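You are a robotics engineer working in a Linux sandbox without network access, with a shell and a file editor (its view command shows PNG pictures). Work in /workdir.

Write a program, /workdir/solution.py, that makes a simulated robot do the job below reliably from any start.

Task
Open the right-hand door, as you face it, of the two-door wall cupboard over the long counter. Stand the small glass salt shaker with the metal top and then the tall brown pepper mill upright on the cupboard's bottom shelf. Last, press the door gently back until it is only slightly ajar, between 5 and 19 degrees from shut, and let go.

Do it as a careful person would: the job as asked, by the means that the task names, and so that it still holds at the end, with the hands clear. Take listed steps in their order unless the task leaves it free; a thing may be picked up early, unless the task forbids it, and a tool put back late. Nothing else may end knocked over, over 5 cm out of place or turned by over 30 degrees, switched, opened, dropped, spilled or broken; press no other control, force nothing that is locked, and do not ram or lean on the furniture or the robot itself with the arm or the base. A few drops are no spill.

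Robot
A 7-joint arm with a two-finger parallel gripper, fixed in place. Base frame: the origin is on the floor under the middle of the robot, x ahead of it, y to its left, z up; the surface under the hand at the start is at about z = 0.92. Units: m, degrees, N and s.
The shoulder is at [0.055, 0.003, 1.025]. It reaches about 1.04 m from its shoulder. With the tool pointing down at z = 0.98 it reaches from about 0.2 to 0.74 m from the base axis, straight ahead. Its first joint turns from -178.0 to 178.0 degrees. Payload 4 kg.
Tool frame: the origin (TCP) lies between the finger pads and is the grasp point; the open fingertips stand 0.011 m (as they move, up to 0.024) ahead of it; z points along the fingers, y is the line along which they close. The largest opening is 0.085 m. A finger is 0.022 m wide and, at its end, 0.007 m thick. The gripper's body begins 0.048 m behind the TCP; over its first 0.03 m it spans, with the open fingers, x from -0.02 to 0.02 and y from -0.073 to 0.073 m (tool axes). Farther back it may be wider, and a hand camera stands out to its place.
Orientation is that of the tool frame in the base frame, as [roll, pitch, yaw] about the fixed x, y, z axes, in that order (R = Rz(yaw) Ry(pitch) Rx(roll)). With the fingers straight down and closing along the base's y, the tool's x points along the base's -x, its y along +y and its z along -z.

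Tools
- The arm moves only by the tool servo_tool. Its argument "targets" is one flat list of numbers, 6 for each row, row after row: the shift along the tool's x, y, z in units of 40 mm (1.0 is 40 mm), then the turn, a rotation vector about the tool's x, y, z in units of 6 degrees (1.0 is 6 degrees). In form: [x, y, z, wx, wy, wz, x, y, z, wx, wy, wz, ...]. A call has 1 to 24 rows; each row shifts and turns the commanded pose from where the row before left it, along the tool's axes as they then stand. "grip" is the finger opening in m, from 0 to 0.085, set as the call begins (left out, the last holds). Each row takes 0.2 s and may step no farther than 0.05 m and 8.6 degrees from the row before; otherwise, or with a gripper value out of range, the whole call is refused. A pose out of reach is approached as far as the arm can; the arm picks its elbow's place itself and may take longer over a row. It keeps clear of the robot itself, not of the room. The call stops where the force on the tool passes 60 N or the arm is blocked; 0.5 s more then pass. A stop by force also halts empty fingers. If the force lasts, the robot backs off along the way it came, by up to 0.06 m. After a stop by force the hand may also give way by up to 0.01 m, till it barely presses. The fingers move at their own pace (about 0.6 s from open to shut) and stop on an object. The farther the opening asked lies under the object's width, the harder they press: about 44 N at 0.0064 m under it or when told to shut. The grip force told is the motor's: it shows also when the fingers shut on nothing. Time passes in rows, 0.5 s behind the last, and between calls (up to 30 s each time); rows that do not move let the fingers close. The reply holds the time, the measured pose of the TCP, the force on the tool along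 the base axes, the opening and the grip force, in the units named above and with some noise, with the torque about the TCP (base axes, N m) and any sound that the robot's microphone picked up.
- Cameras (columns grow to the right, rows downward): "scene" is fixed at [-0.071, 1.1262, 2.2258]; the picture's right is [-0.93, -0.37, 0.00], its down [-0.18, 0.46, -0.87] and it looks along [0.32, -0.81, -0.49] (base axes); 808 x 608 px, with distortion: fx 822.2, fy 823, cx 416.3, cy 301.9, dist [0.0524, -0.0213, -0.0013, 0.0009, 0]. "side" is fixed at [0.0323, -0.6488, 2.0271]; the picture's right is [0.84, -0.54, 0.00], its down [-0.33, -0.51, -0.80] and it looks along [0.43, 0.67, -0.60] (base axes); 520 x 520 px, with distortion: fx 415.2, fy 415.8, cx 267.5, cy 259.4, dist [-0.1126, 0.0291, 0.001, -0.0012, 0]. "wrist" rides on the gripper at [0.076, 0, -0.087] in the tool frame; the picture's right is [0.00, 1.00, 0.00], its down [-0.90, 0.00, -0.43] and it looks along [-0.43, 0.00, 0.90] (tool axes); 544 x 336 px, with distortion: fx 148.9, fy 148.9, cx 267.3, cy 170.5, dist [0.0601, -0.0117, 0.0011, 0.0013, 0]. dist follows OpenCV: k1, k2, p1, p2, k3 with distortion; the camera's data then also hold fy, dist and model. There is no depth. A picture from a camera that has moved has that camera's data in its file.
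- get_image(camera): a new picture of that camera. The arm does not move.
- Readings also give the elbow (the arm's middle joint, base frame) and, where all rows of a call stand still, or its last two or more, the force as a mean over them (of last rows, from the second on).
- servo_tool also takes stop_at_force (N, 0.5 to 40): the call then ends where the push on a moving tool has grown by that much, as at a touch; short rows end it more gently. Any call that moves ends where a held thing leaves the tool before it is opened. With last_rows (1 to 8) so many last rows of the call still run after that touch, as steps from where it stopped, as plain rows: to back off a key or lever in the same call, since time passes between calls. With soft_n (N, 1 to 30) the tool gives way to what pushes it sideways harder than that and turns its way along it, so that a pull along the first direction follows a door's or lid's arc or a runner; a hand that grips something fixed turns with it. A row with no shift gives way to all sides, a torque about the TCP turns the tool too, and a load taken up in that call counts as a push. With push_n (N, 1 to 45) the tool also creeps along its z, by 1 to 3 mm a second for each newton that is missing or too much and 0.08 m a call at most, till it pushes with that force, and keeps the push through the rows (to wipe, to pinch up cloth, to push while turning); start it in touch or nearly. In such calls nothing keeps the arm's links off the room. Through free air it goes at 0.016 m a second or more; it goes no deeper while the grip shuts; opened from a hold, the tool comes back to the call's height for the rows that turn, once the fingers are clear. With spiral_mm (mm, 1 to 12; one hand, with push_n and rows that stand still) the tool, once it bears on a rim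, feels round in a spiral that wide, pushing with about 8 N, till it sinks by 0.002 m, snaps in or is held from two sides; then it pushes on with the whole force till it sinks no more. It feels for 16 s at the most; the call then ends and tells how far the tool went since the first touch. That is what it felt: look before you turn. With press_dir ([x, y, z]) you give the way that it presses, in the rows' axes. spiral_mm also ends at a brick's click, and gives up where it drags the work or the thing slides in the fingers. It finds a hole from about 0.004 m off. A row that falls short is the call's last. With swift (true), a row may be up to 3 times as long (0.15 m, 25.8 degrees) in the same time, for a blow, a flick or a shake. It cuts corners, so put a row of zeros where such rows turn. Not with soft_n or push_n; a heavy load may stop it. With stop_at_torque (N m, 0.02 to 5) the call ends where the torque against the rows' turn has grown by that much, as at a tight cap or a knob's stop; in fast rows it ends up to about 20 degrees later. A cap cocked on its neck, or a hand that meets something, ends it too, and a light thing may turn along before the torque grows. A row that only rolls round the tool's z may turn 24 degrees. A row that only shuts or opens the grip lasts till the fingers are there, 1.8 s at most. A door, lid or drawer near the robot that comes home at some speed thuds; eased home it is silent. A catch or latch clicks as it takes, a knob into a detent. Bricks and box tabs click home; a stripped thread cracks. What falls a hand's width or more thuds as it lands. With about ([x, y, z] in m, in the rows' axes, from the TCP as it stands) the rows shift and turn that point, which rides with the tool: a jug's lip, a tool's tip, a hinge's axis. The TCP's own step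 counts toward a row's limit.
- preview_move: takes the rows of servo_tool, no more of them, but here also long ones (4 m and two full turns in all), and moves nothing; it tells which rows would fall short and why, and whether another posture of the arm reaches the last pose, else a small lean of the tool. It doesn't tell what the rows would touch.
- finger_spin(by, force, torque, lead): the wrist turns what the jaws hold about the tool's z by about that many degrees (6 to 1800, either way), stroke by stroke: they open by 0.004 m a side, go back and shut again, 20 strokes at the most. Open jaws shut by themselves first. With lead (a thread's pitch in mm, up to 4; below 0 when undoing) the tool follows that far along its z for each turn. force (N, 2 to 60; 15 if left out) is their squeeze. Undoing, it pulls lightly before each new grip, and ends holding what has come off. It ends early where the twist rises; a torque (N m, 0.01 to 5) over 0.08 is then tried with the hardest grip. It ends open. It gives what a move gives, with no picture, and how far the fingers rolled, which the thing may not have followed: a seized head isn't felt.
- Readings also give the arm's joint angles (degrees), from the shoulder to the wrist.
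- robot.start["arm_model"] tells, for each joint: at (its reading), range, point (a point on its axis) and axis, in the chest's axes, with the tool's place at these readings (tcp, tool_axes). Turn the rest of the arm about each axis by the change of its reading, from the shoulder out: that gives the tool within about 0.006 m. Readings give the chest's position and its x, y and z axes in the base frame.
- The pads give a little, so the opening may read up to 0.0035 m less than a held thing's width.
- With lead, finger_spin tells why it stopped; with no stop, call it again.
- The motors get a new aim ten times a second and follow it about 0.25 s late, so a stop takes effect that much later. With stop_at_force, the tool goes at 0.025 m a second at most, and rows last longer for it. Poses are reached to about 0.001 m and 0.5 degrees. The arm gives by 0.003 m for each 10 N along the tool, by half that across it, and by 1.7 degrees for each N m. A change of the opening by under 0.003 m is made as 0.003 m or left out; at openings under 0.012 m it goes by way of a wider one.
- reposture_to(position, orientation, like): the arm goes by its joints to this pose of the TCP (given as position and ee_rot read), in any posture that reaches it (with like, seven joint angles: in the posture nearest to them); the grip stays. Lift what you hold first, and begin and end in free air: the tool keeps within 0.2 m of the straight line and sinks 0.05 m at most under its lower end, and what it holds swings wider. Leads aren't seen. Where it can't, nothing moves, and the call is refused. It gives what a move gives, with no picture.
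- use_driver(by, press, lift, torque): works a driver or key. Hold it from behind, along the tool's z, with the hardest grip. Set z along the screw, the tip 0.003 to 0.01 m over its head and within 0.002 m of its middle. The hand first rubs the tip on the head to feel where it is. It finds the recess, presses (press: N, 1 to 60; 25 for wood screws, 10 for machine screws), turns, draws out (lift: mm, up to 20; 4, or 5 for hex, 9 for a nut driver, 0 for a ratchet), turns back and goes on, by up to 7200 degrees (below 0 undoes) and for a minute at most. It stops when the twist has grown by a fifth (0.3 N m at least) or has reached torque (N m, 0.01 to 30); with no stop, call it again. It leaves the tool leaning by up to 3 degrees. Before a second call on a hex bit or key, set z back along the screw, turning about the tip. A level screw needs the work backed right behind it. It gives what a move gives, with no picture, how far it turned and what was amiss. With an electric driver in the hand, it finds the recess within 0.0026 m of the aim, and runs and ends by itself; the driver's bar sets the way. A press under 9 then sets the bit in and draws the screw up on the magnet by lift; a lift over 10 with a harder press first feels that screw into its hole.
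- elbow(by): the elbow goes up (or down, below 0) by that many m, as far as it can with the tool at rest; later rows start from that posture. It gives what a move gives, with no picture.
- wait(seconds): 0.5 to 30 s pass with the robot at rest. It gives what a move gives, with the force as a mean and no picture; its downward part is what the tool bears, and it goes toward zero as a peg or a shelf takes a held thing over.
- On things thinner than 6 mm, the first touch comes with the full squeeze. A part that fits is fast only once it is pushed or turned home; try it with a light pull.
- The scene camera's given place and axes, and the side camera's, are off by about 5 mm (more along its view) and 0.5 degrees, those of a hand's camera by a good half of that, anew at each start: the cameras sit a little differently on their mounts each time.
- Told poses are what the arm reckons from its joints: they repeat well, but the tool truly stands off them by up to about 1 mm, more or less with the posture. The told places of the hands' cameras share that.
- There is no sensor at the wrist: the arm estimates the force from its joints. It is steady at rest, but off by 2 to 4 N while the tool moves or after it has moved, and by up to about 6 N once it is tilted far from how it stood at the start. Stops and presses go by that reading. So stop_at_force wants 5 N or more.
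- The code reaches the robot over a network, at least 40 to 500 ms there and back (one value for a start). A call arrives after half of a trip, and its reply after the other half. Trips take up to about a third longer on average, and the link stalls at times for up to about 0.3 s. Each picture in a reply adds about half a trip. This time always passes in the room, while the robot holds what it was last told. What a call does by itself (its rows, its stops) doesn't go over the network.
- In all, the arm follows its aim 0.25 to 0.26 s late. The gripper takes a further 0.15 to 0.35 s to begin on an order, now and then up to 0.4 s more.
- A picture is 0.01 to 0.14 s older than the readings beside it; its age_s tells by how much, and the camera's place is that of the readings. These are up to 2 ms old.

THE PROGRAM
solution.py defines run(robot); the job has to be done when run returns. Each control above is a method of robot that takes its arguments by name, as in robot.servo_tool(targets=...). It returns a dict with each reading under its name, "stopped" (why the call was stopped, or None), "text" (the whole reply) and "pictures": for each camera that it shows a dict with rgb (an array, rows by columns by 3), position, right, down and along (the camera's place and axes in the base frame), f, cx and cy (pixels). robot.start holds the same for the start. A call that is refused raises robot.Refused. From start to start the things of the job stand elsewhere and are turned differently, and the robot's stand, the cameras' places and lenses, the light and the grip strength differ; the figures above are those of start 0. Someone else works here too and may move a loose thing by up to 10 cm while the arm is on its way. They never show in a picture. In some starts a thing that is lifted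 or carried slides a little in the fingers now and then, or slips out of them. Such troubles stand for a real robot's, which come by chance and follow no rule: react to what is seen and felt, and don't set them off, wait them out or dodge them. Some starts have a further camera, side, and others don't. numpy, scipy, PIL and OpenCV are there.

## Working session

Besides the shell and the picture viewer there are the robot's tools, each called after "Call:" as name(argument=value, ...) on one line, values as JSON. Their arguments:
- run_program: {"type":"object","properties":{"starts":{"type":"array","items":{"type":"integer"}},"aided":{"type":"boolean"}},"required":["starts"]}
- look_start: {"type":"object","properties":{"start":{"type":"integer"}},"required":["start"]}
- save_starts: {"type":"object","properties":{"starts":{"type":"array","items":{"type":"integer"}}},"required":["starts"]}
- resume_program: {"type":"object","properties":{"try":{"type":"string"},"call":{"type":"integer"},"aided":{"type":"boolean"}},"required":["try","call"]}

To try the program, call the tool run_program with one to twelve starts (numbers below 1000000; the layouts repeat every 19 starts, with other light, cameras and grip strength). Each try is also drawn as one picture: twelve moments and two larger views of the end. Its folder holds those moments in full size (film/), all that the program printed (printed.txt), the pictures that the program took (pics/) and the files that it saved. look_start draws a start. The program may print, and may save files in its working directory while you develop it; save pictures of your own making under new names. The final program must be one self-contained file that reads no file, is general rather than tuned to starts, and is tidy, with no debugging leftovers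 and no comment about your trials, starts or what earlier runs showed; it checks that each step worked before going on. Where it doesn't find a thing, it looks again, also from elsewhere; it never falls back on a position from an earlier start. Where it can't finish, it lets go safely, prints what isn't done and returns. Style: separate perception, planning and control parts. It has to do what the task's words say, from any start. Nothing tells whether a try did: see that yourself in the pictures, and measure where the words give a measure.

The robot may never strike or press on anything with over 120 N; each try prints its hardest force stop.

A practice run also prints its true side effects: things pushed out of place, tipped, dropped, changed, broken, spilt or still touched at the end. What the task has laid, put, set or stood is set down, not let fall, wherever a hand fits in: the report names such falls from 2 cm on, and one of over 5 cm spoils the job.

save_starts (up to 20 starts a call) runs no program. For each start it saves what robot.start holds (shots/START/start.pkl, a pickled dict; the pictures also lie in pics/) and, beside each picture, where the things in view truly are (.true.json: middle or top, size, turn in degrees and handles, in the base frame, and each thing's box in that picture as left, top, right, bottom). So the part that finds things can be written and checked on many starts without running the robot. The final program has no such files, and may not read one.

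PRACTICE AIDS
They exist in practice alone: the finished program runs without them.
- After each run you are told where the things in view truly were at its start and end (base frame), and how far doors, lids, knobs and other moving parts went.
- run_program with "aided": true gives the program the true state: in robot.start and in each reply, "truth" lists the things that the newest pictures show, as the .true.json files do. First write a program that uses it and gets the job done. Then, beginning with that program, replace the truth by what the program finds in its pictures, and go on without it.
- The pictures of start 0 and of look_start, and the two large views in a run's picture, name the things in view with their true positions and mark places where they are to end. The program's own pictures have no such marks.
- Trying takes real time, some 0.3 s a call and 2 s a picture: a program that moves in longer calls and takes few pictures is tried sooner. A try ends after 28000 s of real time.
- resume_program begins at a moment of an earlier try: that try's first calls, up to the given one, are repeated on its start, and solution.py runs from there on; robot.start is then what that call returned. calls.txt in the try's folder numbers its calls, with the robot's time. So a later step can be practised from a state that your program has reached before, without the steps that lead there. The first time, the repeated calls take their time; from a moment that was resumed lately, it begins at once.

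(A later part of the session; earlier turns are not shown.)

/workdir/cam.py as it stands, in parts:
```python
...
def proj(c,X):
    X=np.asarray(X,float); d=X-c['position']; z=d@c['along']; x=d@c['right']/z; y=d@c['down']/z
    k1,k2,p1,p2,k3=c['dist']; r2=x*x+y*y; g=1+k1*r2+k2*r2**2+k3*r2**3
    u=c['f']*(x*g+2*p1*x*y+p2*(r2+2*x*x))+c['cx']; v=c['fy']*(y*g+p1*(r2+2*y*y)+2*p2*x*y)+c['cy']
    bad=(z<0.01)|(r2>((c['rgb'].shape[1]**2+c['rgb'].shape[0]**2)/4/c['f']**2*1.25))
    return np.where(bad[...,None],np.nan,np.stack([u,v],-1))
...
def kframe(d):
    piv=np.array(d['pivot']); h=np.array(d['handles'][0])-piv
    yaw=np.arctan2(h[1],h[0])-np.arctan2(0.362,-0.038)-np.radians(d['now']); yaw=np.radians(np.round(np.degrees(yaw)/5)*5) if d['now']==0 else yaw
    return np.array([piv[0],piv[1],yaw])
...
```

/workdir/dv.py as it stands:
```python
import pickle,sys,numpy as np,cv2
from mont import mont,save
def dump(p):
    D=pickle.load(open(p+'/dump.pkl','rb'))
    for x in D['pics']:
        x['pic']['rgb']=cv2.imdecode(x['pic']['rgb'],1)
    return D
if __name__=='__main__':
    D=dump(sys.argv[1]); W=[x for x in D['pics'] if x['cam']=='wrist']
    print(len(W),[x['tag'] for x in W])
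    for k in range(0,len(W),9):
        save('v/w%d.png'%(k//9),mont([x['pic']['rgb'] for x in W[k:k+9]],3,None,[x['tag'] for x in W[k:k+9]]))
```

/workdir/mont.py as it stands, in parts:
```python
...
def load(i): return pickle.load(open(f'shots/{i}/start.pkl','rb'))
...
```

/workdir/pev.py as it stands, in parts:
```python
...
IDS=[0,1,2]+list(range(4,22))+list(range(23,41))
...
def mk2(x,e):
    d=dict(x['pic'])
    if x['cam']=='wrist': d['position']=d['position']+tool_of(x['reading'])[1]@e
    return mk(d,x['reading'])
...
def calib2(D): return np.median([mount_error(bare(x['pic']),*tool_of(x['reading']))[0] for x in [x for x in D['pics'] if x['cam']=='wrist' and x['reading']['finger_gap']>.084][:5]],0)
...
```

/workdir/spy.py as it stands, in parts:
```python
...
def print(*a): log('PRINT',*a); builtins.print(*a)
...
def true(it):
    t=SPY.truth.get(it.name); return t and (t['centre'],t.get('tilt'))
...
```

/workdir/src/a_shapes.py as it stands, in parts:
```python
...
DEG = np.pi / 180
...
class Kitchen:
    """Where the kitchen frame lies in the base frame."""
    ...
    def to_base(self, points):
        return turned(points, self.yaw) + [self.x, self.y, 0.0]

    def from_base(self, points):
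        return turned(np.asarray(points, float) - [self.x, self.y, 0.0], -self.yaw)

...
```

```bash
cd /workdir; grep -vE ' pic |review n1' runs/017_start92/log.txt | cut -c1-190 | sed -n 18,175p
```

```text
  14 servo t44 pull_door r8  [0.234, 0.0978, 1.5491] F [-5.4, 2.6, -0.9] g 0.0115 28.1 [ 63 -60  12 117  -2   4  13]  
  15 servo t47 pull_door r8  [0.2041, -0.0259, 1.5482] F [-5.8, -0.1, -2.2] g 0.0115 28.2 [ 78 -75  16 102   0  33  18]  
  16 servo t49 pull_door r8  [0.2185, -0.1524, 1.5479] F [-5.0, -2.1, -4.4] g 0.0115 27.2 [ 90 -79  20  78  -2  62  22]  
  17 servo t52 set_gap r4 {'grip': 0.032} [0.2186, -0.1531, 1.548] F [0.0, -1.1, -1.3] g 0.0319 0.1 [ 90 -79  20  78  -2  62  22]  
  18 servo t54 pull_door r6  [0.2012, -0.2396, 1.5501] F [-0.4, -1.8, -1.0] g 0.0319 0.0 [ 89 -77  19  60  -3  78  21]  
* door 99.3 m0.24 n2 true None 0.0s
  21 servo t57 set_gap r4 {'grip': 0.085} [0.2013, -0.2398, 1.55] F [-0.5, -1.8, -1.1] g 0.0851 0.1 [ 89 -78  19  60  -3  78  21]  
* locate sup0.49 close0.00 salt [ 0.235 -0.045  0.964] up true None 0.5s
* locate sup0.46 close0.00 pepp [ 0.183 -0.115  1.01 ] up true None 0.5s
* handling dip 22 Pick c6.5 L3 E3 [-1.903  0.018  0.111  0.625  0.   ] | Place c15.7 L2 E1 [0.076 0.293 0.289 0.041] 93.7s
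  24 servo t92 travel r18  [0.3325, -0.3361, 1.3333] F [0.6, 2.5, 0.4] g 0.0851 0.1 [ 18 -49  44 116  43  19 -11]  
  25 elbow t95 travel r0 {'by': -0.072} [0.332, -0.3357, 1.3334] F [0.7, 1.2, 0.0] g 0.0851 0.0 [ 36 -60  36 116  74  40 -37]  
  26 servo t99 travel r12  [0.5891, -0.1775, 1.1695] F [-1.8, 2.4, 0.4] g 0.0851 0.0 [  35   19   31  100   69   58 -108]  
  27 elbow t102 travel r0 {'by': -0.084} [0.5891, -0.1785, 1.1697] F [-2.1, 2.6, 0.8] g 0.0851 0.0 [ 62  40  86 100  26  33 -75]  
  28 servo t106 travel r13  [0.2732, 0.0347, 1.1596] F [-1.6, 3.3, 1.2] g 0.0851 0.0 [ 95  47 105  95   9 103 -90]  
  29 elbow t107 travel r0 {'by': -0.03} [0.2732, 0.0346, 1.1596] F [-1.8, 3.2, 0.1] g 0.0851 0.1 [ 93  53 110  95   6 102 -83]  
* locate sup0.22 close0.52 salt [ 0.24  -0.067  0.964] up true None 0.5s
* locate sup0.72 close0.75 pepp [ 0.189 -0.135  1.01 ] up true None 0.6s
  32 servo t113 grip_item r13  [0.2578, -0.0141, 0.9988] F [-1.9, 2.2, 0.9] g 0.0851 0.0 [ 90  72  95 118  -4  80 -90]  
* again m0.46 salt [ 0.238 -0.067  0.964] up true None 0.0s
* again m0.48 salt [ 0.239 -0.066  0.964] up true None 0.0s
  34 servo t117 grip_item r10 {'stop_at_force': 10} [0.2382, -0.0667, 0.9718] F [-2.2, 3.6, 1.2] g 0.0851 0.0 [ 87  74  93 128  -6  68 -90]  
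  35 servo t119 grip_item r4 {'grip': 0.0} [0.2384, -0.0664, 0.9722] F [-2.6, 3.4, 1.4] g 0.0372 28.1 [ 87  74  93 128  -6  68 -90]  
  36 servo t122 lift r14  [0.2565, -0.0662, 1.1822] F [-2.9, 2.8, -0.9] g 0.0372 27.8 [ 89  56 115 108  16  84 -77]  
  37 servo t127 travel r20  [0.5267, 0.0322, 1.3874] F [-0.1, 1.8, -1.8] g 0.0367 27.8 [ 79  30  95  53  10  87 -46]  
  38 elbow t130 travel r0 {'by': 0.049} [0.5271, 0.0322, 1.3871] F [-1.4, 2.0, 0.4] g 0.0367 27.7 [ 60  16  36  53  47  97 -66]  
  39 servo t135 travel r21  [0.4984, 0.2018, 1.5569] F [-0.3, -0.3, -2.7] g 0.0367 28.2 [ 74  -6  29  51  30  68 -20]  
* held drop 0.0511 m0.24 was 0.0520 true None 0.0s
  41 servo t143 put r21 {'stop_at_force': 10} [0.6439, 0.2455, 1.5435] F [0.0, -1.4, -1.1] g 0.0367 28.2 [ 45  17  40  30 -15  65  -1]  
  42 wait t144 put r0 {'seconds': 0.5} [0.6442, 0.2456, 1.543] F [0.2, -1.5, -0.7] g 0.0367 27.6 [ 45  17  40  30 -15  65  -1]  
  43 servo t148 put r24 {'stop_at_force': 6} [0.6436, 0.2454, 1.5355] F [-0.2, -2.0, 0.7] g 0.0367 28.6 [ 47  16  40  34 -13  62  -1] stopped in row 13: the force on the tool changed by as m
  44 wait t149 put r0 {'seconds': 0.5} [0.6436, 0.2454, 1.5355] F [-0.3, -1.8, 0.6] g 0.0367 27.9 [ 47  16  40  34 -13  62  -1]  
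  45 servo t151 put r19 {'stop_at_force': 6} [0.6432, 0.2451, 1.5355] F [1.6, -1.5, 1.1] g 0.0367 28.3 [ 48  16  40  35 -12  62  -1] stopped in row 6: the force on the tool changed by as muc
  46 servo t153 set_gap r4 {'grip': 0.06} [0.644, 0.2455, 1.5356] F [0.7, -1.3, 0.1] g 0.0605 0.1 [ 48  16  40  34 -12  62  -1]  
  47 servo t158 put r20  [0.4997, 0.2019, 1.5587] F [1.4, 0.5, 0.6] g 0.0605 0.1 [ 70  -5  28  50  27  67 -18]  
* standing m0.24 salt [0.653 0.247 1.522] up true None 0.0s
  49 servo t160 set_gap r4 {'grip': 0.085} [0.4999, 0.2011, 1.5588] F [1.6, 0.2, 0.5] g 0.0851 0.1 [ 70  -5  28  50  27  67 -18]  
* locate sup0.32 close0.00 pepp [ 0.183 -0.112  1.01 ] up true None 0.5s
* handling dip -3 Pick c2.5 L3 E1 [0.782 0.082 0.108 0.513 0.   ] | Place c7.1 L2 E0 [0.098 0.2   0.295 0.001] 5.3s
  52 servo t169 travel r10  [0.4435, 0.0579, 1.3241] F [0.4, -0.4, 0.3] g 0.0851 0.0 [ 46 -37  14 124  73  26 -65]  
  53 servo t172 travel r7  [0.3723, -0.0887, 1.2014] F [0.9, -0.3, -0.7] g 0.0851 0.1 [ 77 -84  30 118  45  64   0]  
  54 elbow t176 travel r0 {'by': 0.217} [0.372, -0.0882, 1.2014] F [0.1, -0.5, 0.6] g 0.0851 0.0 [ 44 -52  63 119 -20  49  72]  
  55 servo t179 travel r10  [0.1118, -0.2115, 1.1602] F [0.4, -0.3, 0.9] g 0.0851 0.1 [ 27 -66  67  94  -1 102  75]  
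* locate sup1.00 close0.79 pepp [ 0.192 -0.135  1.01 ] up true None 1.2s
  58 servo t184 grip_item r12  [0.1489, -0.1777, 1.0057] F [0.9, -2.1, 0.3] g 0.0851 0.0 [ 26 -99  89 114   6  85  86]  
* again m0.80 pepp [ 0.191 -0.136  1.01 ] up true None 0.0s
* again m0.79 pepp [ 0.191 -0.135  1.01 ] up true None 0.0s
  60 servo t188 grip_item r9 {'stop_at_force': 10} [0.1899, -0.1352, 1.0036] F [0.9, -1.5, -0.2] g 0.0851 0.0 [  28 -101   91  124    8   74   85]  
  61 servo t191 grip_item r4 {'grip': 0.0} [0.1896, -0.1353, 1.0033] F [0.6, -1.3, -0.2] g 0.0479 26.9 [  28 -101   91  124    8   74   85]  
  62 servo t194 lift r15  [0.2724, -0.1349, 1.1824] F [0.5, -0.7, -1.0] g 0.0241 2.3 [ 42 -82  69 121 -13  59  76] stopped in row 14: the held thing left the tool; the commanded pose is thud
  63 servo t196 set_gap r4 {'grip': 0.085} [0.2723, -0.1348, 1.1827] F [0.5, -0.2, -1.5] g 0.0851 0.1 [ 42 -82  69 121 -13  59  76]  
  64 wait t199 note_loss r0 {'seconds': 2.0} [0.2723, -0.1348, 1.1827] F [0.5, -0.2, -1.8] g 0.0851 0.1 [ 42 -82  69 121 -13  59  76]  
  65 servo t200 lift r2  [0.2723, -0.1349, 1.2155] F [0.2, -0.9, -2.0] g 0.0851 0.1 [ 42 -79  65 118 -16  59  73]  
PRINT Trouble: the item slipped out of the fingers.
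* locate sup0.41 close0.00 pepp [ 0.341 -0.221  0.945] lie-53 true None 6.0s
* handling dip 2 Pick c5.2 L2 E1 [-0.932 -0.022  0.1    1.654  0.001] | Place c11.2 L3 E0 [0.099 0.137 0.007 0.   ] 15.7s
  68 servo t226 travel r15  [0.2523, -0.4088, 1.1636] F [-0.5, 0.5, 1.5] g 0.0851 0.1 [ 26 -27  83  92   2  63  42]  
  69 elbow t228 travel r0 {'by': -0.167} [0.2523, -0.4085, 1.1638] F [0.0, 0.7, 1.1] g 0.0851 0.0 [ 49 -60  50  92  54  87  -3]  
  70 servo t231 travel r9  [0.3403, -0.2211, 1.1591] F [-1.0, 0.2, 2.1] g 0.0851 0.0 [ 85 -30  86  77  27 107 -46]  
* locate sup0.90 close0.76 pepp [ 0.348 -0.246  0.945] lie-55 true None 5.2s
  73 servo t238 travel r1  [0.3498, -0.2486, 1.158] F [-0.1, 1.3, 0.1] g 0.0851 0.1 [ 88 -32  89  73  30 108 -45]  
  74 servo t240 set_gap r4 {'grip': 0.08} [0.3495, -0.2487, 1.1577] F [-0.4, 1.0, 0.5] g 0.0801 0.0 [ 88 -32  89  73  30 108 -45]  
  75 servo t243 grip_item r11  [0.3472, -0.2448, 1.0106] F [-1.0, 0.0, 0.5] g 0.0801 0.0 [ 84 -38  92  99  36  84 -52]  
* again m0.72 pepp [ 0.348 -0.246  0.945] lie-53 true None 0.0s
* again m0.72 pepp [ 0.348 -0.246  0.945] lie-54 true None 0.0s
  77 servo t247 grip_item r10 {'stop_at_force': 10} [0.3443, -0.2423, 0.9469] F [-0.3, 1.1, 0.6] g 0.0801 0.2 [ 86 -42  97 107  41  75 -56]  
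  78 servo t249 grip_item r4 {'grip': 0.0} [0.3444, -0.2424, 0.9471] F [-0.4, 1.2, 0.7] g 0.0484 27.7 [ 86 -42  97 107  41  75 -56]  
  79 servo t253 lift r14  [0.3229, -0.2415, 1.1567] F [-1.4, 0.8, -2.0] g 0.0484 27.4 [ 80 -30  84  79  28 106 -44]  
  80 servo t256 travel r14  [0.3077, -0.4727, 1.2366] F [0.2, 1.1, -1.0] g 0.0484 26.8 [ 60 -47  63  71  53  87  -5]  
  81 servo t260 travel r24  [0.2969, -0.2147, 1.2583] F [0.5, 0.4, -0.2] g 0.026 2.8 [ 35 -52  23 108  43  71 -24] stopped in row 15: the held thing left the tool; the commanded pose is thud
PRINT Trouble: the item slipped out of the fingers.
  82 servo t262 set_gap r4 {'grip': 0.085} [0.2969, -0.2143, 1.2584] F [0.7, 0.7, 0.0] g 0.0851 0.1 [ 35 -52  23 108  43  71 -24]  
  83 wait t265 note_loss r0 {'seconds': 2.0} [0.2969, -0.2143, 1.2584] F [0.8, 1.0, 0.1] g 0.0851 0.0 [ 35 -52  23 108  43  71 -24]  
* locate sup0.47 close0.43 pepp [ 0.458 -0.324  0.945] lie9 true None 4.5s
* handling dip -3 Pick c4.3 L1 E1 [ 0.164 -0.169  0.147  1.347  0.   ] | Place c11.4 L4 E2 [ 0.101  0.144 -0.097  0.005] 11.3s
  86 servo t285 travel r9  [0.4499, -0.3252, 1.1604] F [-0.4, 0.1, 0.7] g 0.0851 0.1 [ 96 -46  81  62  48 103  17]  
  87 elbow t287 travel r0 {'by': 0.075} [0.4501, -0.3252, 1.1601] F [-1.1, 0.3, -0.3] g 0.0851 0.0 [ 99 -30 117  62  19  92  36]  
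* locate sup0.28 close0.31 pepp [ 0.442 -0.296  0.945] lie10 true None 4.7s
PRINT Trouble: the pepper mill isn't where it seemed to be.
* locate pepper mill NONE None 4.7s
* plan View c0.6 L1 E0 [0.042 0.966 0.335] 0.5s
  92 servo t301 travel r9  [0.1827, -0.3323, 1.1963] F [1.2, -0.6, -1.1] g 0.0851 0.2 [ 11 -21  85  86 -13  87  77]  
* locate sup0.50 close0.47 pepp [ 0.462 -0.323  0.945] lie7 true None 4.6s
* handling dip -3 Pick c4.1 L1 E1 [ 0.129 -0.183  0.139  1.35   0.   ] | Place c9.1 L2 E0 [0.105 0.181 0.121 0.003] 6.8s
  95 servo t317 travel r10  [0.453, -0.3255, 1.159] F [0.2, 0.6, 0.8] g 0.0851 0.0 [101 -30 119  61  19  92  34]  
  96 elbow t319 travel r0 {'by': -0.063} [0.4526, -0.3257, 1.1591] F [-0.6, -0.2, 0.1] g 0.0851 0.0 [ 97 -44  84  61  45 102  17]  
* locate sup0.39 close0.38 pepp [ 0.455 -0.321  0.945] lie8 true None 4.8s
  99 servo t328 set_gap r4 {'grip': 0.08} [0.4535, -0.325, 1.1593] F [-1.7, 0.9, 0.7] g 0.0804 0.0 [ 97 -44  84  61  45 102  17]  
  100 servo t331 grip_item r11  [0.4492, -0.3214, 1.0105] F [-1.9, 0.4, 0.3] g 0.0804 0.0 [ 99 -52  93  79  51  92   9]  
* again m0.33 pepp [ 0.458 -0.321  0.945] lie9 true None 0.0s
* again m0.33 pepp [ 0.455 -0.321  0.945] lie8 true None 0.0s
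  102 servo t334 grip_item r10 {'stop_at_force': 10} [0.4515, -0.3225, 0.9693] F [-0.8, 0.8, 1.0] g 0.0809 1.0 [ 99 -54  95  84  54  88   7] stopped in row 9: the force on the tool changed b
  103 servo t340 retrace r24  [0.4485, -0.3219, 1.1382] F [-0.9, 0.9, -0.1] g 0.0804 0.1 [ 97 -45  86  64  45 101  17]  
  104 servo t341 retrace r3  [0.4483, -0.3225, 1.1599] F [-1.1, 0.6, 0.5] g 0.0804 0.1 [ 96 -44  85  62  44 102  18]  
PRINT Trouble: the hand met something.
  105 servo t343 set_gap r4 {'grip': 0.085} [0.4487, -0.3226, 1.1597] F [-0.7, 0.2, 0.6] g 0.0851 0.0 [ 96 -44  85  62  44 102  18]  
* locate pepper mill NONE None 4.8s
* plan View c0.6 L1 E0 [-0.044  0.956  0.334] 0.6s
  108 servo t352 travel r10  [0.1799, -0.314, 1.1931] F [0.2, -0.1, 0.2] g 0.0851 0.1 [ 34 -58  44  91  34  93  18]  
* locate sup0.45 close0.41 pepp [ 0.457 -0.319  0.945] lie11 true None 4.5s
* handling dip -3 Pick c3.8 L1 E1 [ 0.194 -0.178  0.111  1.307  0.   ] | Place c11.2 L3 E1 [ 0.085  0.139 -0.406  0.006] 9.6s
  111 servo t370 travel r10  [0.4499, -0.3199, 1.1578] F [-0.3, 0.3, 1.1] g 0.0851 0.1 [ 94 -44  83  64  43 100  20]  
  112 elbow t372 travel r0 {'by': 0.07} [0.4496, -0.3204, 1.1586] F [-1.2, 0.1, 0.2] g 0.0851 0.1 [ 97 -29 116  64  17  90  38]  
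* locate sup0.26 close0.29 pepp [ 0.443 -0.294  0.945] lie10 true None 4.3s
PRINT Trouble: the pepper mill isn't where it seemed to be.
* locate pepper mill NONE None 4.6s
* plan View c0.5 L1 E0 [0.056 0.967 0.334] 0.5s
  117 servo t386 travel r9  [0.1835, -0.3308, 1.1948] F [-0.2, 0.6, -0.1] g 0.0851 0.1 [ 12 -22  84  87 -12  87  76]  
* locate sup0.41 close0.39 pepp [ 0.461 -0.32   0.945] lie8 true None 4.4s
* handling dip -3 Pick c4.2 L1 E1 [ 0.135 -0.182  0.126  1.257  0.   ] | Place c9.0 L3 E0 [0.1   0.155 0.044 0.   ] 7.7s
  120 servo t403 travel r10  [0.4526, -0.3225, 1.1583] F [-1.2, 0.6, 1.2] g 0.0851 0.1 [ 94 -28 116  67  14  85  36]  
  121 elbow t405 travel r0 {'by': -0.079} [0.4529, -0.3221, 1.1578] F [0.1, 0.5, -0.1] g 0.0851 0.0 [ 91 -45  80  67  43  96  16]  
* locate sup0.39 close0.37 pepp [ 0.457 -0.319  0.945] lie8 true None 4.4s
  124 servo t413 set_gap r4 {'grip': 0.08} [0.4537, -0.3218, 1.1582] F [-0.5, 0.1, -0.4] g 0.0804 0.1 [ 91 -45  80  67  43  96  16]  
  125 servo t416 grip_item r11  [0.4505, -0.319, 1.0108] F [-1.0, 0.5, -1.1] g 0.0804 0.1 [100 -51  94  78  51  92  10]  
* again m0.62 pepp [ 0.456 -0.321  0.945] lie8 true None 0.0s
* again m0.49 pepp [ 0.456 -0.321  0.945] lie8 true None 0.0s
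  127 servo t418 grip_item r10 {'stop_at_force': 10} [0.4505, -0.3209, 1.007] F [-0.4, 1.5, 1.0] g 0.0804 0.2 [100 -51  94  79  51  92  10] stopped in row 4: the force on the tool changed by
  128 servo t423 retrace r22  [0.4471, -0.3223, 1.1601] F [-0.3, -0.4, 0.9] g 0.0804 0.1 [ 90 -44  80  68  42  95  17]  
PRINT Trouble: the hand met something.
  129 servo t425 set_gap r4 {'grip': 0.085} [0.4473, -0.3222, 1.16] F [-0.4, -0.5, 0.3] g 0.0851 0.1 [ 90 -44  81  68  42  95  17]  
* locate sup0.31 close0.45 pepp [ 0.44  -0.321  0.945] lie-170 true None 4.7s
* handling dip 8 Pick c4.6 L2 E0 [-2.974 -0.171  0.154  1.852  0.   ] | Place c14.4 L4 E1 [ 0.079  0.158 -0.075  0.001] 49.0s
  132 servo t460 travel r15  [0.0519, -0.4531, 1.1715] F [-1.0, 2.1, -1.0] g 0.0851 0.1 [ 17 -35  66  91  45  79 -29]  
  133 servo t464 travel r17  [0.4195, -0.3249, 1.1592] F [-0.2, -0.4, 0.3] g 0.0851 0.0 [  90  -25  118   69   11   87 -137]  
* locate sup0.37 close0.37 pepp [ 0.451 -0.327  0.945] lie5 true None 4.3s
* handling dip 2 Pick c5.8 L2 E1 [ 0.089 -0.171  0.106  1.327  0.003] | Place c11.3 L3 E0 [0.101 0.178 0.037 0.   ] 15.6s
  136 servo t487 travel r8  [0.2417, -0.3496, 1.1581] F [-1.0, 0.9, -0.5] g 0.0851 0.1 [ 67 -19 105  77  24  97 -86]  
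  137 servo t493 travel r23  [0.4517, -0.3281, 1.1565] F [-1.5, 0.7, -0.1] g 0.0851 0.1 [ 95 -46  81  64  48 101  13]  
  138 elbow t494 travel r0 {'by': 0.051} [0.4517, -0.3273, 1.1568] F [-1.7, 1.4, -0.2] g 0.0851 0.1 [ 94 -36  99  64  32  93  23]  
* locate sup0.38 close0.38 pepp [ 0.456 -0.32   0.945] lie9 true None 4.7s
  141 servo t501 travel r1  [0.4573, -0.3197, 1.1568] F [-1.1, -1.4, -0.2] g 0.0851 0.0 [ 95 -37  98  63  32  94  26]  
  142 servo t503 set_gap r4 {'grip': 0.08} [0.4571, -0.3199, 1.1567] F [-1.2, -1.6, -0.5] g 0.0804 0.1 [ 95 -37  98  63  32  94  26]  
  143 servo t506 grip_item r11  [0.4543, -0.3204, 1.0101] F [-1.8, 1.5, -0.3] g 0.0804 0.0 [107 -45 111  74  42  91  18]  
* again m0.53 pepp [ 0.456 -0.321  0.945] lie8 true None 0.0s
* again m0.45 pepp [ 0.456 -0.321  0.945] lie8 true None 0.0s
  145 servo t510 grip_item r10 {'stop_at_force': 10} [0.4501, -0.3217, 0.9494] F [-0.9, -0.4, 5.4] g 0.0809 1.8 [107 -48 114  81  44  83  14]  
  146 servo t512 grip_item r4 {'grip': 0.0} [0.4511, -0.3237, 0.9522] F [0.3, -1.1, 9.8] g 0.0484 27.3 [107 -48 114  80  44  83  14]  
  147 servo t517 lift r19  [0.2787, -0.3216, 1.1545] F [-0.5, -0.7, -2.9] g 0.0484 27.0 [ 75 -28  94  75  31 104  35]  
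* review n250 11.3 -> Place c5.6 L3 E0 [ 0.099  0.16  -0.021  0.   ] 0.1s
  148 servo t523 travel r24  [0.5034, -0.1262, 1.2886] F [1.4, -1.2, -3.5] g 0.0473 23.7 [ 64 -53  60 108   5  29  40]  
  149 servo t524 travel r3  [0.5306, -0.1006, 1.3048] F [0.0, -1.0, -3.2] g 0.0473 24.2 [ 73 -58  61 113   6  15  43]  
  150 servo t528 travel r13  [0.5242, 0.1273, 1.3331] F [1.0, 0.2, -3.6] g 0.0468 23.2 [ 23 -14 -10 125 -57 -38  50]  
  151 servo t531 travel r14  [0.5002, 0.1172, 1.5813] F [-0.2, -1.3, -3.3] g 0.0468 22.8 [  33  -13   -6   73 -124  -49  133]  
* held drop 0.1005 m0.12 was 0.0850 true None 0.0s
* review n250 2.0 -> Place c2.7 L1 E0 [0.087 0.143 0.013 0.   ] 0.1s
  153 servo t533 travel r2  [0.5005, 0.0938, 1.597] F [-0.1, 0.5, -2.4] g 0.0468 22.9 [  35  -14    1   70 -131  -48  142]  
  154 servo t540 put r21 {'stop_at_force': 10} [0.6582, 0.0955, 1.5869] F [0.5, 0.6, -1.8] g 0.0468 23.0 [  32    3   17   58 -154  -34  157]  
  155 wait t542 put r0 {'seconds': 0.5} [0.658, 0.0959, 1.5868] F [0.4, 0.4, -1.8] g 0.0468 22.8 [  32    3   17   58 -154  -34  157]  
  156 servo t545 put r24 {'stop_at_force': 6} [0.6574, 0.0955, 1.5782] F [0.9, -0.8, -1.0] g 0.0468 22.9 [  32    3   17   60 -152  -32  155] stopped in row 14: the force on the tool changed
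  157 servo t547 set_gap r4 {'grip': 0.07} [0.6573, 0.0956, 1.5782] F [0.7, -0.7, -1.2] g 0.07 0.1 [  32    3   17   60 -152  -32  155]  
  158 servo t552 put r20  [0.5, 0.0945, 1.5937] F [0.7, -1.2, -0.4] g 0.07 0.1 [  36  -14    1   71 -130  -48  140]  
* standing m0.49 pepp [0.674 0.094 1.568] up true None 0.0s
  160 servo t554 set_gap r4 {'grip': 0.0} [0.5006, 0.0947, 1.5942] F [0.5, -1.1, -1.7] g 0.0 22.3 [  36  -14    1   71 -130  -48  140]  
* plan Press c2.4 L4 E0 [ 0.255 -0.39  -0.008 -0.369] 4.7s
* review n250 2.4 -> Press c2.4 L4 E0 [ 0.255 -0.393 -0.006 -0.372] 0.1s
  161 servo t562 travel r5  [0.4275, 0.0901, 1.4798] F [-0.2, -0.7, -1.7] g 0.0 22.4 [ 18 -29 -16 118 -71 -38  69]  
* review n250 2.4 -> Press c2.3 L3 E0 [ 0.254 -0.413 -0.069 -0.359] 0.1s
```

View /workdir/runs/017_start92/film.png

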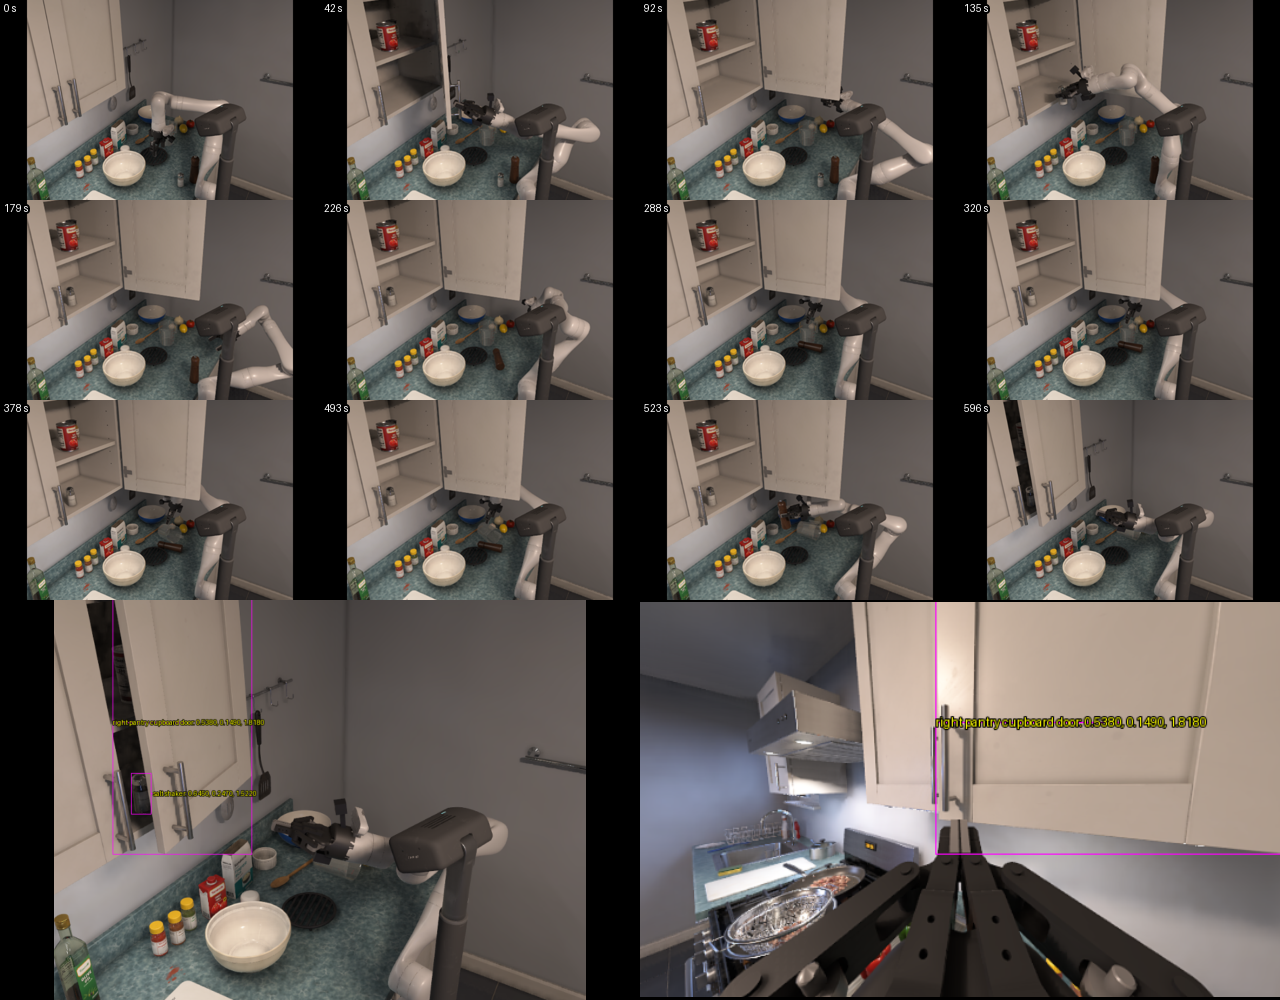

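```bash
cd /workdir; python3 - <<'E'
from pev import *
import json,collections
T=collections.defaultdict(list)
for i in IDS:
    K=Kitchen(*kframe(i)); seen={}
    for f in glob.glob(f'shots/{i}/**/*.true.json',recursive=True):
        d=json.load(open(f)); d=d if isinstance(d,list) else d.get('things',d)
        for x in d:
            c=x.get('centre') or x.get('middle') or x.get('top'); k=K.from_base(c)
            if k[0]<.12 and k[2]<1.2 and k[2]>.9 and -.7<k[1]<.9 and x['name'] not in('salt shaker','pepper mill'): seen[x['name']]=(k,x.get('size'),x.get('turn',x.get('yaw')),x)
    for n,v in seen.items(): T[n].append(v)
for n,v in T.items():
    k=np.array([a[0] for a in v]); print(n,len(v),k.mean(0),k.std(0),v[0][1],{a:b for a,b in v[0][3].items() if a not in('name','box','size','centre')})
E
cat > s3.py <<'E'
from pev import *
D=dump('runs/017_start92'); W=[x for x in D['pics'] if x['cam']=='wrist' and 84<=x['call']<=145]
print([x['call'] for x in W])
ims=[cv2.resize(x['pic']['rgb'],None,fx=1.4,fy=1.4,interpolation=cv2.INTER_CUBIC) for x in W if x['call'] in(93,97,101,144)]
cv2.imwrite('v/a.png',(255*(np.vstack([np.hstack(ims[:2]),np.hstack(ims[2:])])[...,::-1]/255.)**.75).astype(np.uint8))
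E
python3 s3.py
```

```text
[84, 88, 90, 93, 97, 101, 106, 109, 113, 115, 118, 122, 126, 130, 134, 139, 144]Traceback (most recent call last):
  File "<stdin>", line 5, in <module>
  File "/workdir/cam.py", line 25, in kframe
    piv=np.array(d['pivot']); h=np.array(d['handles'][0])-piv
                 ~^^^^^^^^^
TypeError: 'int' object is not subscriptable
```

View /workdir/v/a.png

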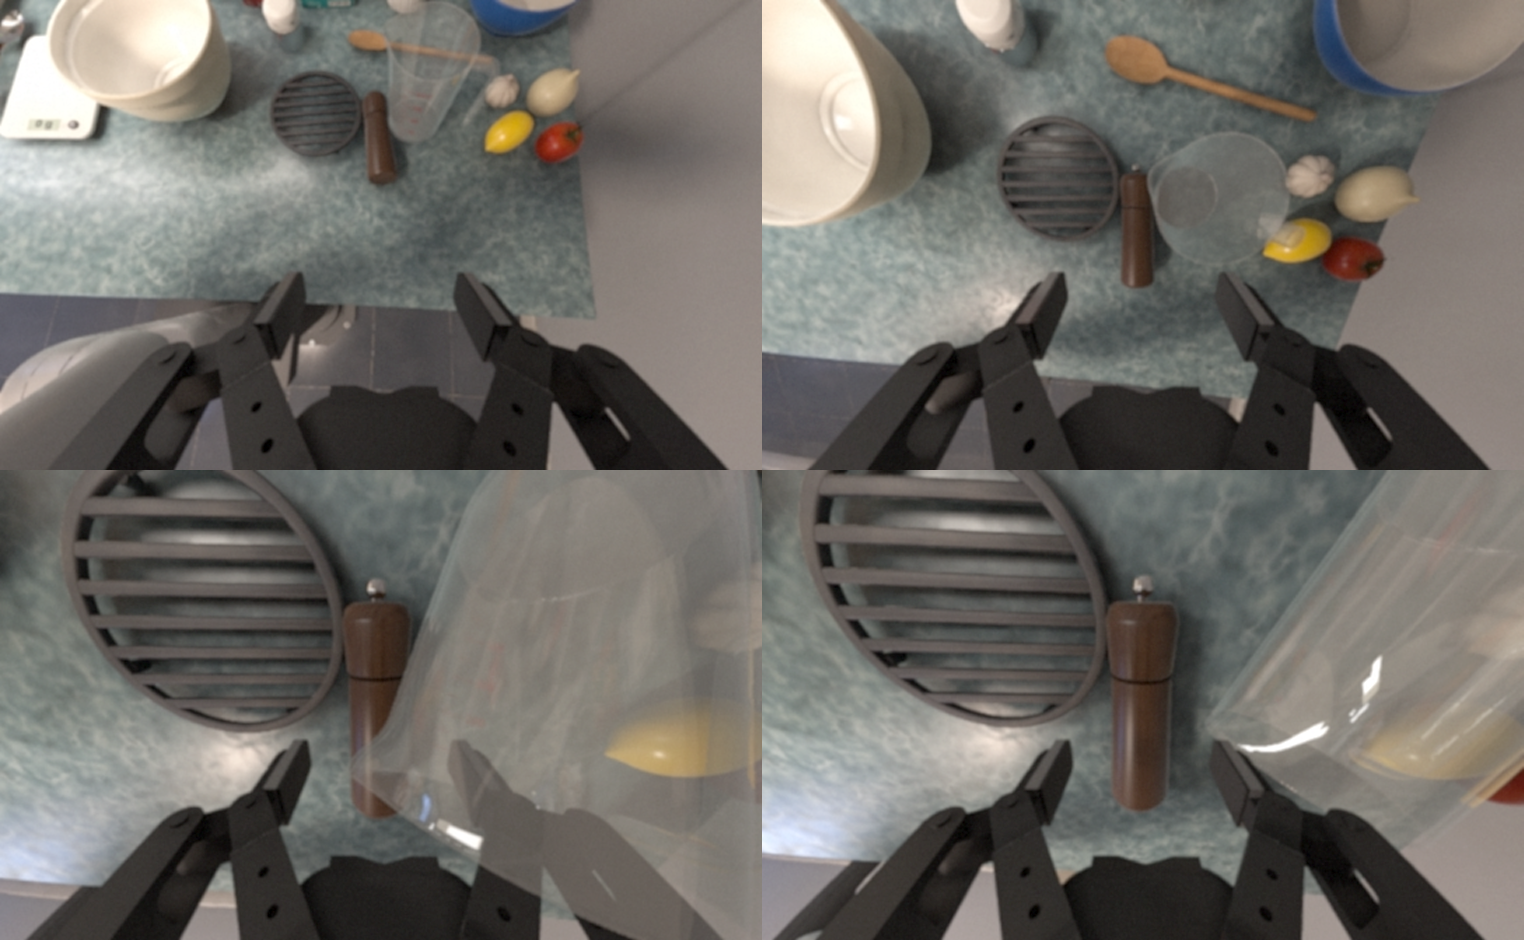

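```bash
cd /workdir; sed -n 1,40p cam.py; python3 - <<'E'
from pev import *
import json,collections
T=collections.defaultdict(list)
for i in IDS:
    seen={}; al=[]
    for f in glob.glob(f'shots/{i}/**/*.true.json',recursive=True):
        d=json.load(open(f)); al+=d if isinstance(d,list) else d.get('things',d)
    K=Kitchen(*kframe([x for x in al if x['name']=='right pantry cupboard door'][0]))
    for x in al:
            c=x.get('centre') or x.get('middle') or x.get('top'); k=K.from_base(c)
            if k[0]<.12 and k[2]<1.2 and k[2]>.9 and -.7<k[1]<.9 and x['name'] not in('salt shaker','pepper mill'): seen[x['name']]=(k,x.get('size'),x.get('turn',x.get('yaw')),x)
    for n,v in seen.items(): T[n].append(v)
for n,v in T.items():
    k=np.array([a[0] for a in v]); print(n,len(v),k.mean(0),k.std(0),v[0][1],{a:b for a,b in v[0][3].items() if a not in('name','box','size','centre')})
E
```

```text
import numpy as np, cv2, json, glob, pickle
from mont import load, mont, save
def proj(c,X):
    X=np.asarray(X,float); d=X-c['position']; z=d@c['along']; x=d@c['right']/z; y=d@c['down']/z
    k1,k2,p1,p2,k3=c['dist']; r2=x*x+y*y; g=1+k1*r2+k2*r2**2+k3*r2**3
    u=c['f']*(x*g+2*p1*x*y+p2*(r2+2*x*x))+c['cx']; v=c['fy']*(y*g+p1*(r2+2*y*y)+2*p2*x*y)+c['cy']
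    bad=(z<0.01)|(r2>((c['rgb'].shape[1]**2+c['rgb'].shape[0]**2)/4/c['f']**2*1.25))
    return np.where(bad[...,None],np.nan,np.stack([u,v],-1))
def ray(c,uv):
    K=np.array([[c['f'],0,c['cx']],[0,c['fy'],c['cy']],[0,0,1]])
    n=cv2.undistortPointsIter(np.array(uv,float).reshape(-1,1,2),K,np.array(c['dist'],float),None,None,(3,50,1e-9))[:,0]
    d=n[:,:1]*c['right']+n[:,1:]*c['down']+c['along']; d/=np.linalg.norm(d,axis=1)[:,None]
    return d if np.ndim(uv)>1 else d[0]
def tri(obs):
    A=np.zeros((3,3));b=np.zeros(3)
    for c,uv in obs:
        d=ray(c,uv); M=np.eye(3)-np.outer(d,d); A+=M; b+=M@c['position']
    X=np.linalg.solve(A,b); return X,[np.linalg.norm(proj(c,X)-uv) for c,uv in obs]
def truth(i):
    T={}
    for f in glob.glob(f'shots/{i}/pics/*.true.json'):
        for t in json.load(open(f))['things']: T[t['name']]=t
    return T
def kframe(d):
    piv=np.array(d['pivot']); h=np.array(d['handles'][0])-piv
    yaw=np.arctan2(h[1],h[0])-np.arctan2(0.362,-0.038)-np.radians(d['now']); yaw=np.radians(np.round(np.degrees(yaw)/5)*5) if d['now']==0 else yaw
    return np.array([piv[0],piv[1],yaw])
def k2b(K,X):
    X=np.asarray(X,float);c,s=np.cos(K[2]),np.sin(K[2])
    return np.stack([K[0]+c*X[...,0]-s*X[...,1],K[1]+s*X[...,0]+c*X[...,1],X[...,2]],-1)
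def b2k(K,X):
    X=np.asarray(X,float);c,s=np.cos(K[2]),np.sin(K[2]);x=X[...,0]-K[0];y=X[...,1]-K[1]
    return np.stack([c*x+s*y,-s*x+c*y,X[...,2]],-1)
def warp(c,X):
    uv=np.nan_to_num(proj(c,X),nan=-10).astype(np.float32)
    return cv2.remap(c['rgb'],uv[...,0],uv[...,1],cv2.INTER_CUBIC)
def line(im,c,a,b,col=(0,255,0),s=1):
    uv=proj(c,np.linspace(a,b,20)); uv=uv[np.isfinite(uv[:,0])]
    if len(uv)>1: cv2.polylines(im,[((uv*s+(s-1)/2)*16).astype(np.int32)],False,col,1,cv2.LINE_AA,4)
def box(im,c,lo,hi,f=lambda x:x,col=(0,255,0),s=1):
kitchen scale tare button 37 [-0.127  0.285  0.939] [0. 0. 0.] None {'handles': [[0.591, -0.013, 0.941]], 'moves': 'slides', 'axis': [0.0, 0.0, -1.0], 'now': -0.0, 'shut_open': [0.0, 0.002]}
kitchen scale 28 [-0.043  0.343  0.929] [0. 0. 0.] [0.17, 0.22, 0.018] {'yaw': -88.0, 'tilt': 0, 'foot_top_z': [0.92, 0.938]}
stoneware mixing bowl 35 [-0.028  0.098  0.977] [0. 0. 0.] [0.24, 0.236, 0.115] {'yaw': -90.0, 'tilt': 0, 'foot_top_z': [0.92, 1.035]}
trivet 22 [-0.068 -0.152  0.929] [0. 0. 0.] [0.18, 0.18, 0.018] {'yaw': -82.0, 'tilt': 0, 'foot_top_z': [0.92, 0.938]}
dial 18 [ 0.107 -0.082  0.968] [0. 0. 0.] None {'moves': 'turns', 'axis': [0.0, 0.0, -1.0], 'pivot': [0.825, -0.18, 0.959], 'now': 0.0, 'shut_open': [0.0, 355.0]}
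measuring jug 11 [-0.068 -0.352  0.992] [0. 0. 0.] [0.173, 0.12, 0.145] {'yaw': -104.0, 'tilt': 0, 'foot_top_z': [0.92, 1.065], 'handles': [[0.631, -0.528, 1.0]]}
kitchen timer 11 [ 0.107 -0.082  0.937] [0. 0. 0.] [0.062, 0.062, 0.034] {'yaw': -105.0, 'tilt': 0, 'foot_top_z': [0.92, 0.954]}
serving spoon 16 [-0.008  0.476  0.931] [0. 0. 0.] [0.268, 0.057, 0.021] {'yaw': 2.0, 'tilt': 0, 'foot_top_z': [0.92, 0.942], 'handles': [[0.623, 0.327, 0.93]]}
pepper top 16 [-0.096  0.576  0.944] [0. 0. 0.] [0.078, 0.078, 0.04] {'yaw': -90.0, 'tilt': 0, 'foot_top_z': [0.924, 0.964]}
hollowed pepper 12 [0.014 0.617 0.962] [0.042 0.048 0.001] [0.088, 0.083, 0.074] {'yaw': -53.0, 'tilt': 0, 'foot_top_z': [0.924, 0.998]}
baking sheet 2 [0.06  0.68  0.932] [0. 0. 0.] [0.322, 0.442, 0.024] {'yaw': -90.0, 'tilt': 0, 'foot_top_z': [0.92, 0.944]}
```

```bash
cd /workdir; cat > s3.py <<'E'
from pev import *
from cam import proj
D=dump('runs/017_start92'); e=calib2(D); W=[x for x in D['pics'] if x['cam']=='wrist' and x['call'] in(84,93,97,90)]
K=Kitchen(.568,-.049,0); ims=[]
for x in W:
    P=mk2(x,e); c=P.data; S=2.4
    im=cv2.resize((255*(c['rgb']/255.)**.75).astype(np.uint8),None,fx=S,fy=S,interpolation=cv2.INTER_CUBIC)
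    a=np.arange(0,360,6)*DEG
    for (cx,cy),prof in (((-.028,.098),((0,.06),(.04,.098),(.115,.119))),((-.068,-.352),((0,.042),(.145,.06))),((-.068,-.152),((.018,.09),))):
        for (z,r),col in zip(prof,((255,0,0),(0,255,0),(0,0,255))):
            for q in proj(c,K.to_base(np.c_[cx+r*np.cos(a),cy+r*np.sin(a),.92+z+0*a])):
                if np.isfinite(q).all(): cv2.circle(im,(int(q[0]*S+.7),int(q[1]*S+.7)),1,col,-1)
    ims.append(im[:520,:1000])
cv2.imwrite('v/a.png',np.vstack([np.hstack(ims[:2]),np.hstack(ims[2:])])[...,::-1])
E
python3 s3.py
```

```text
(no output)
```

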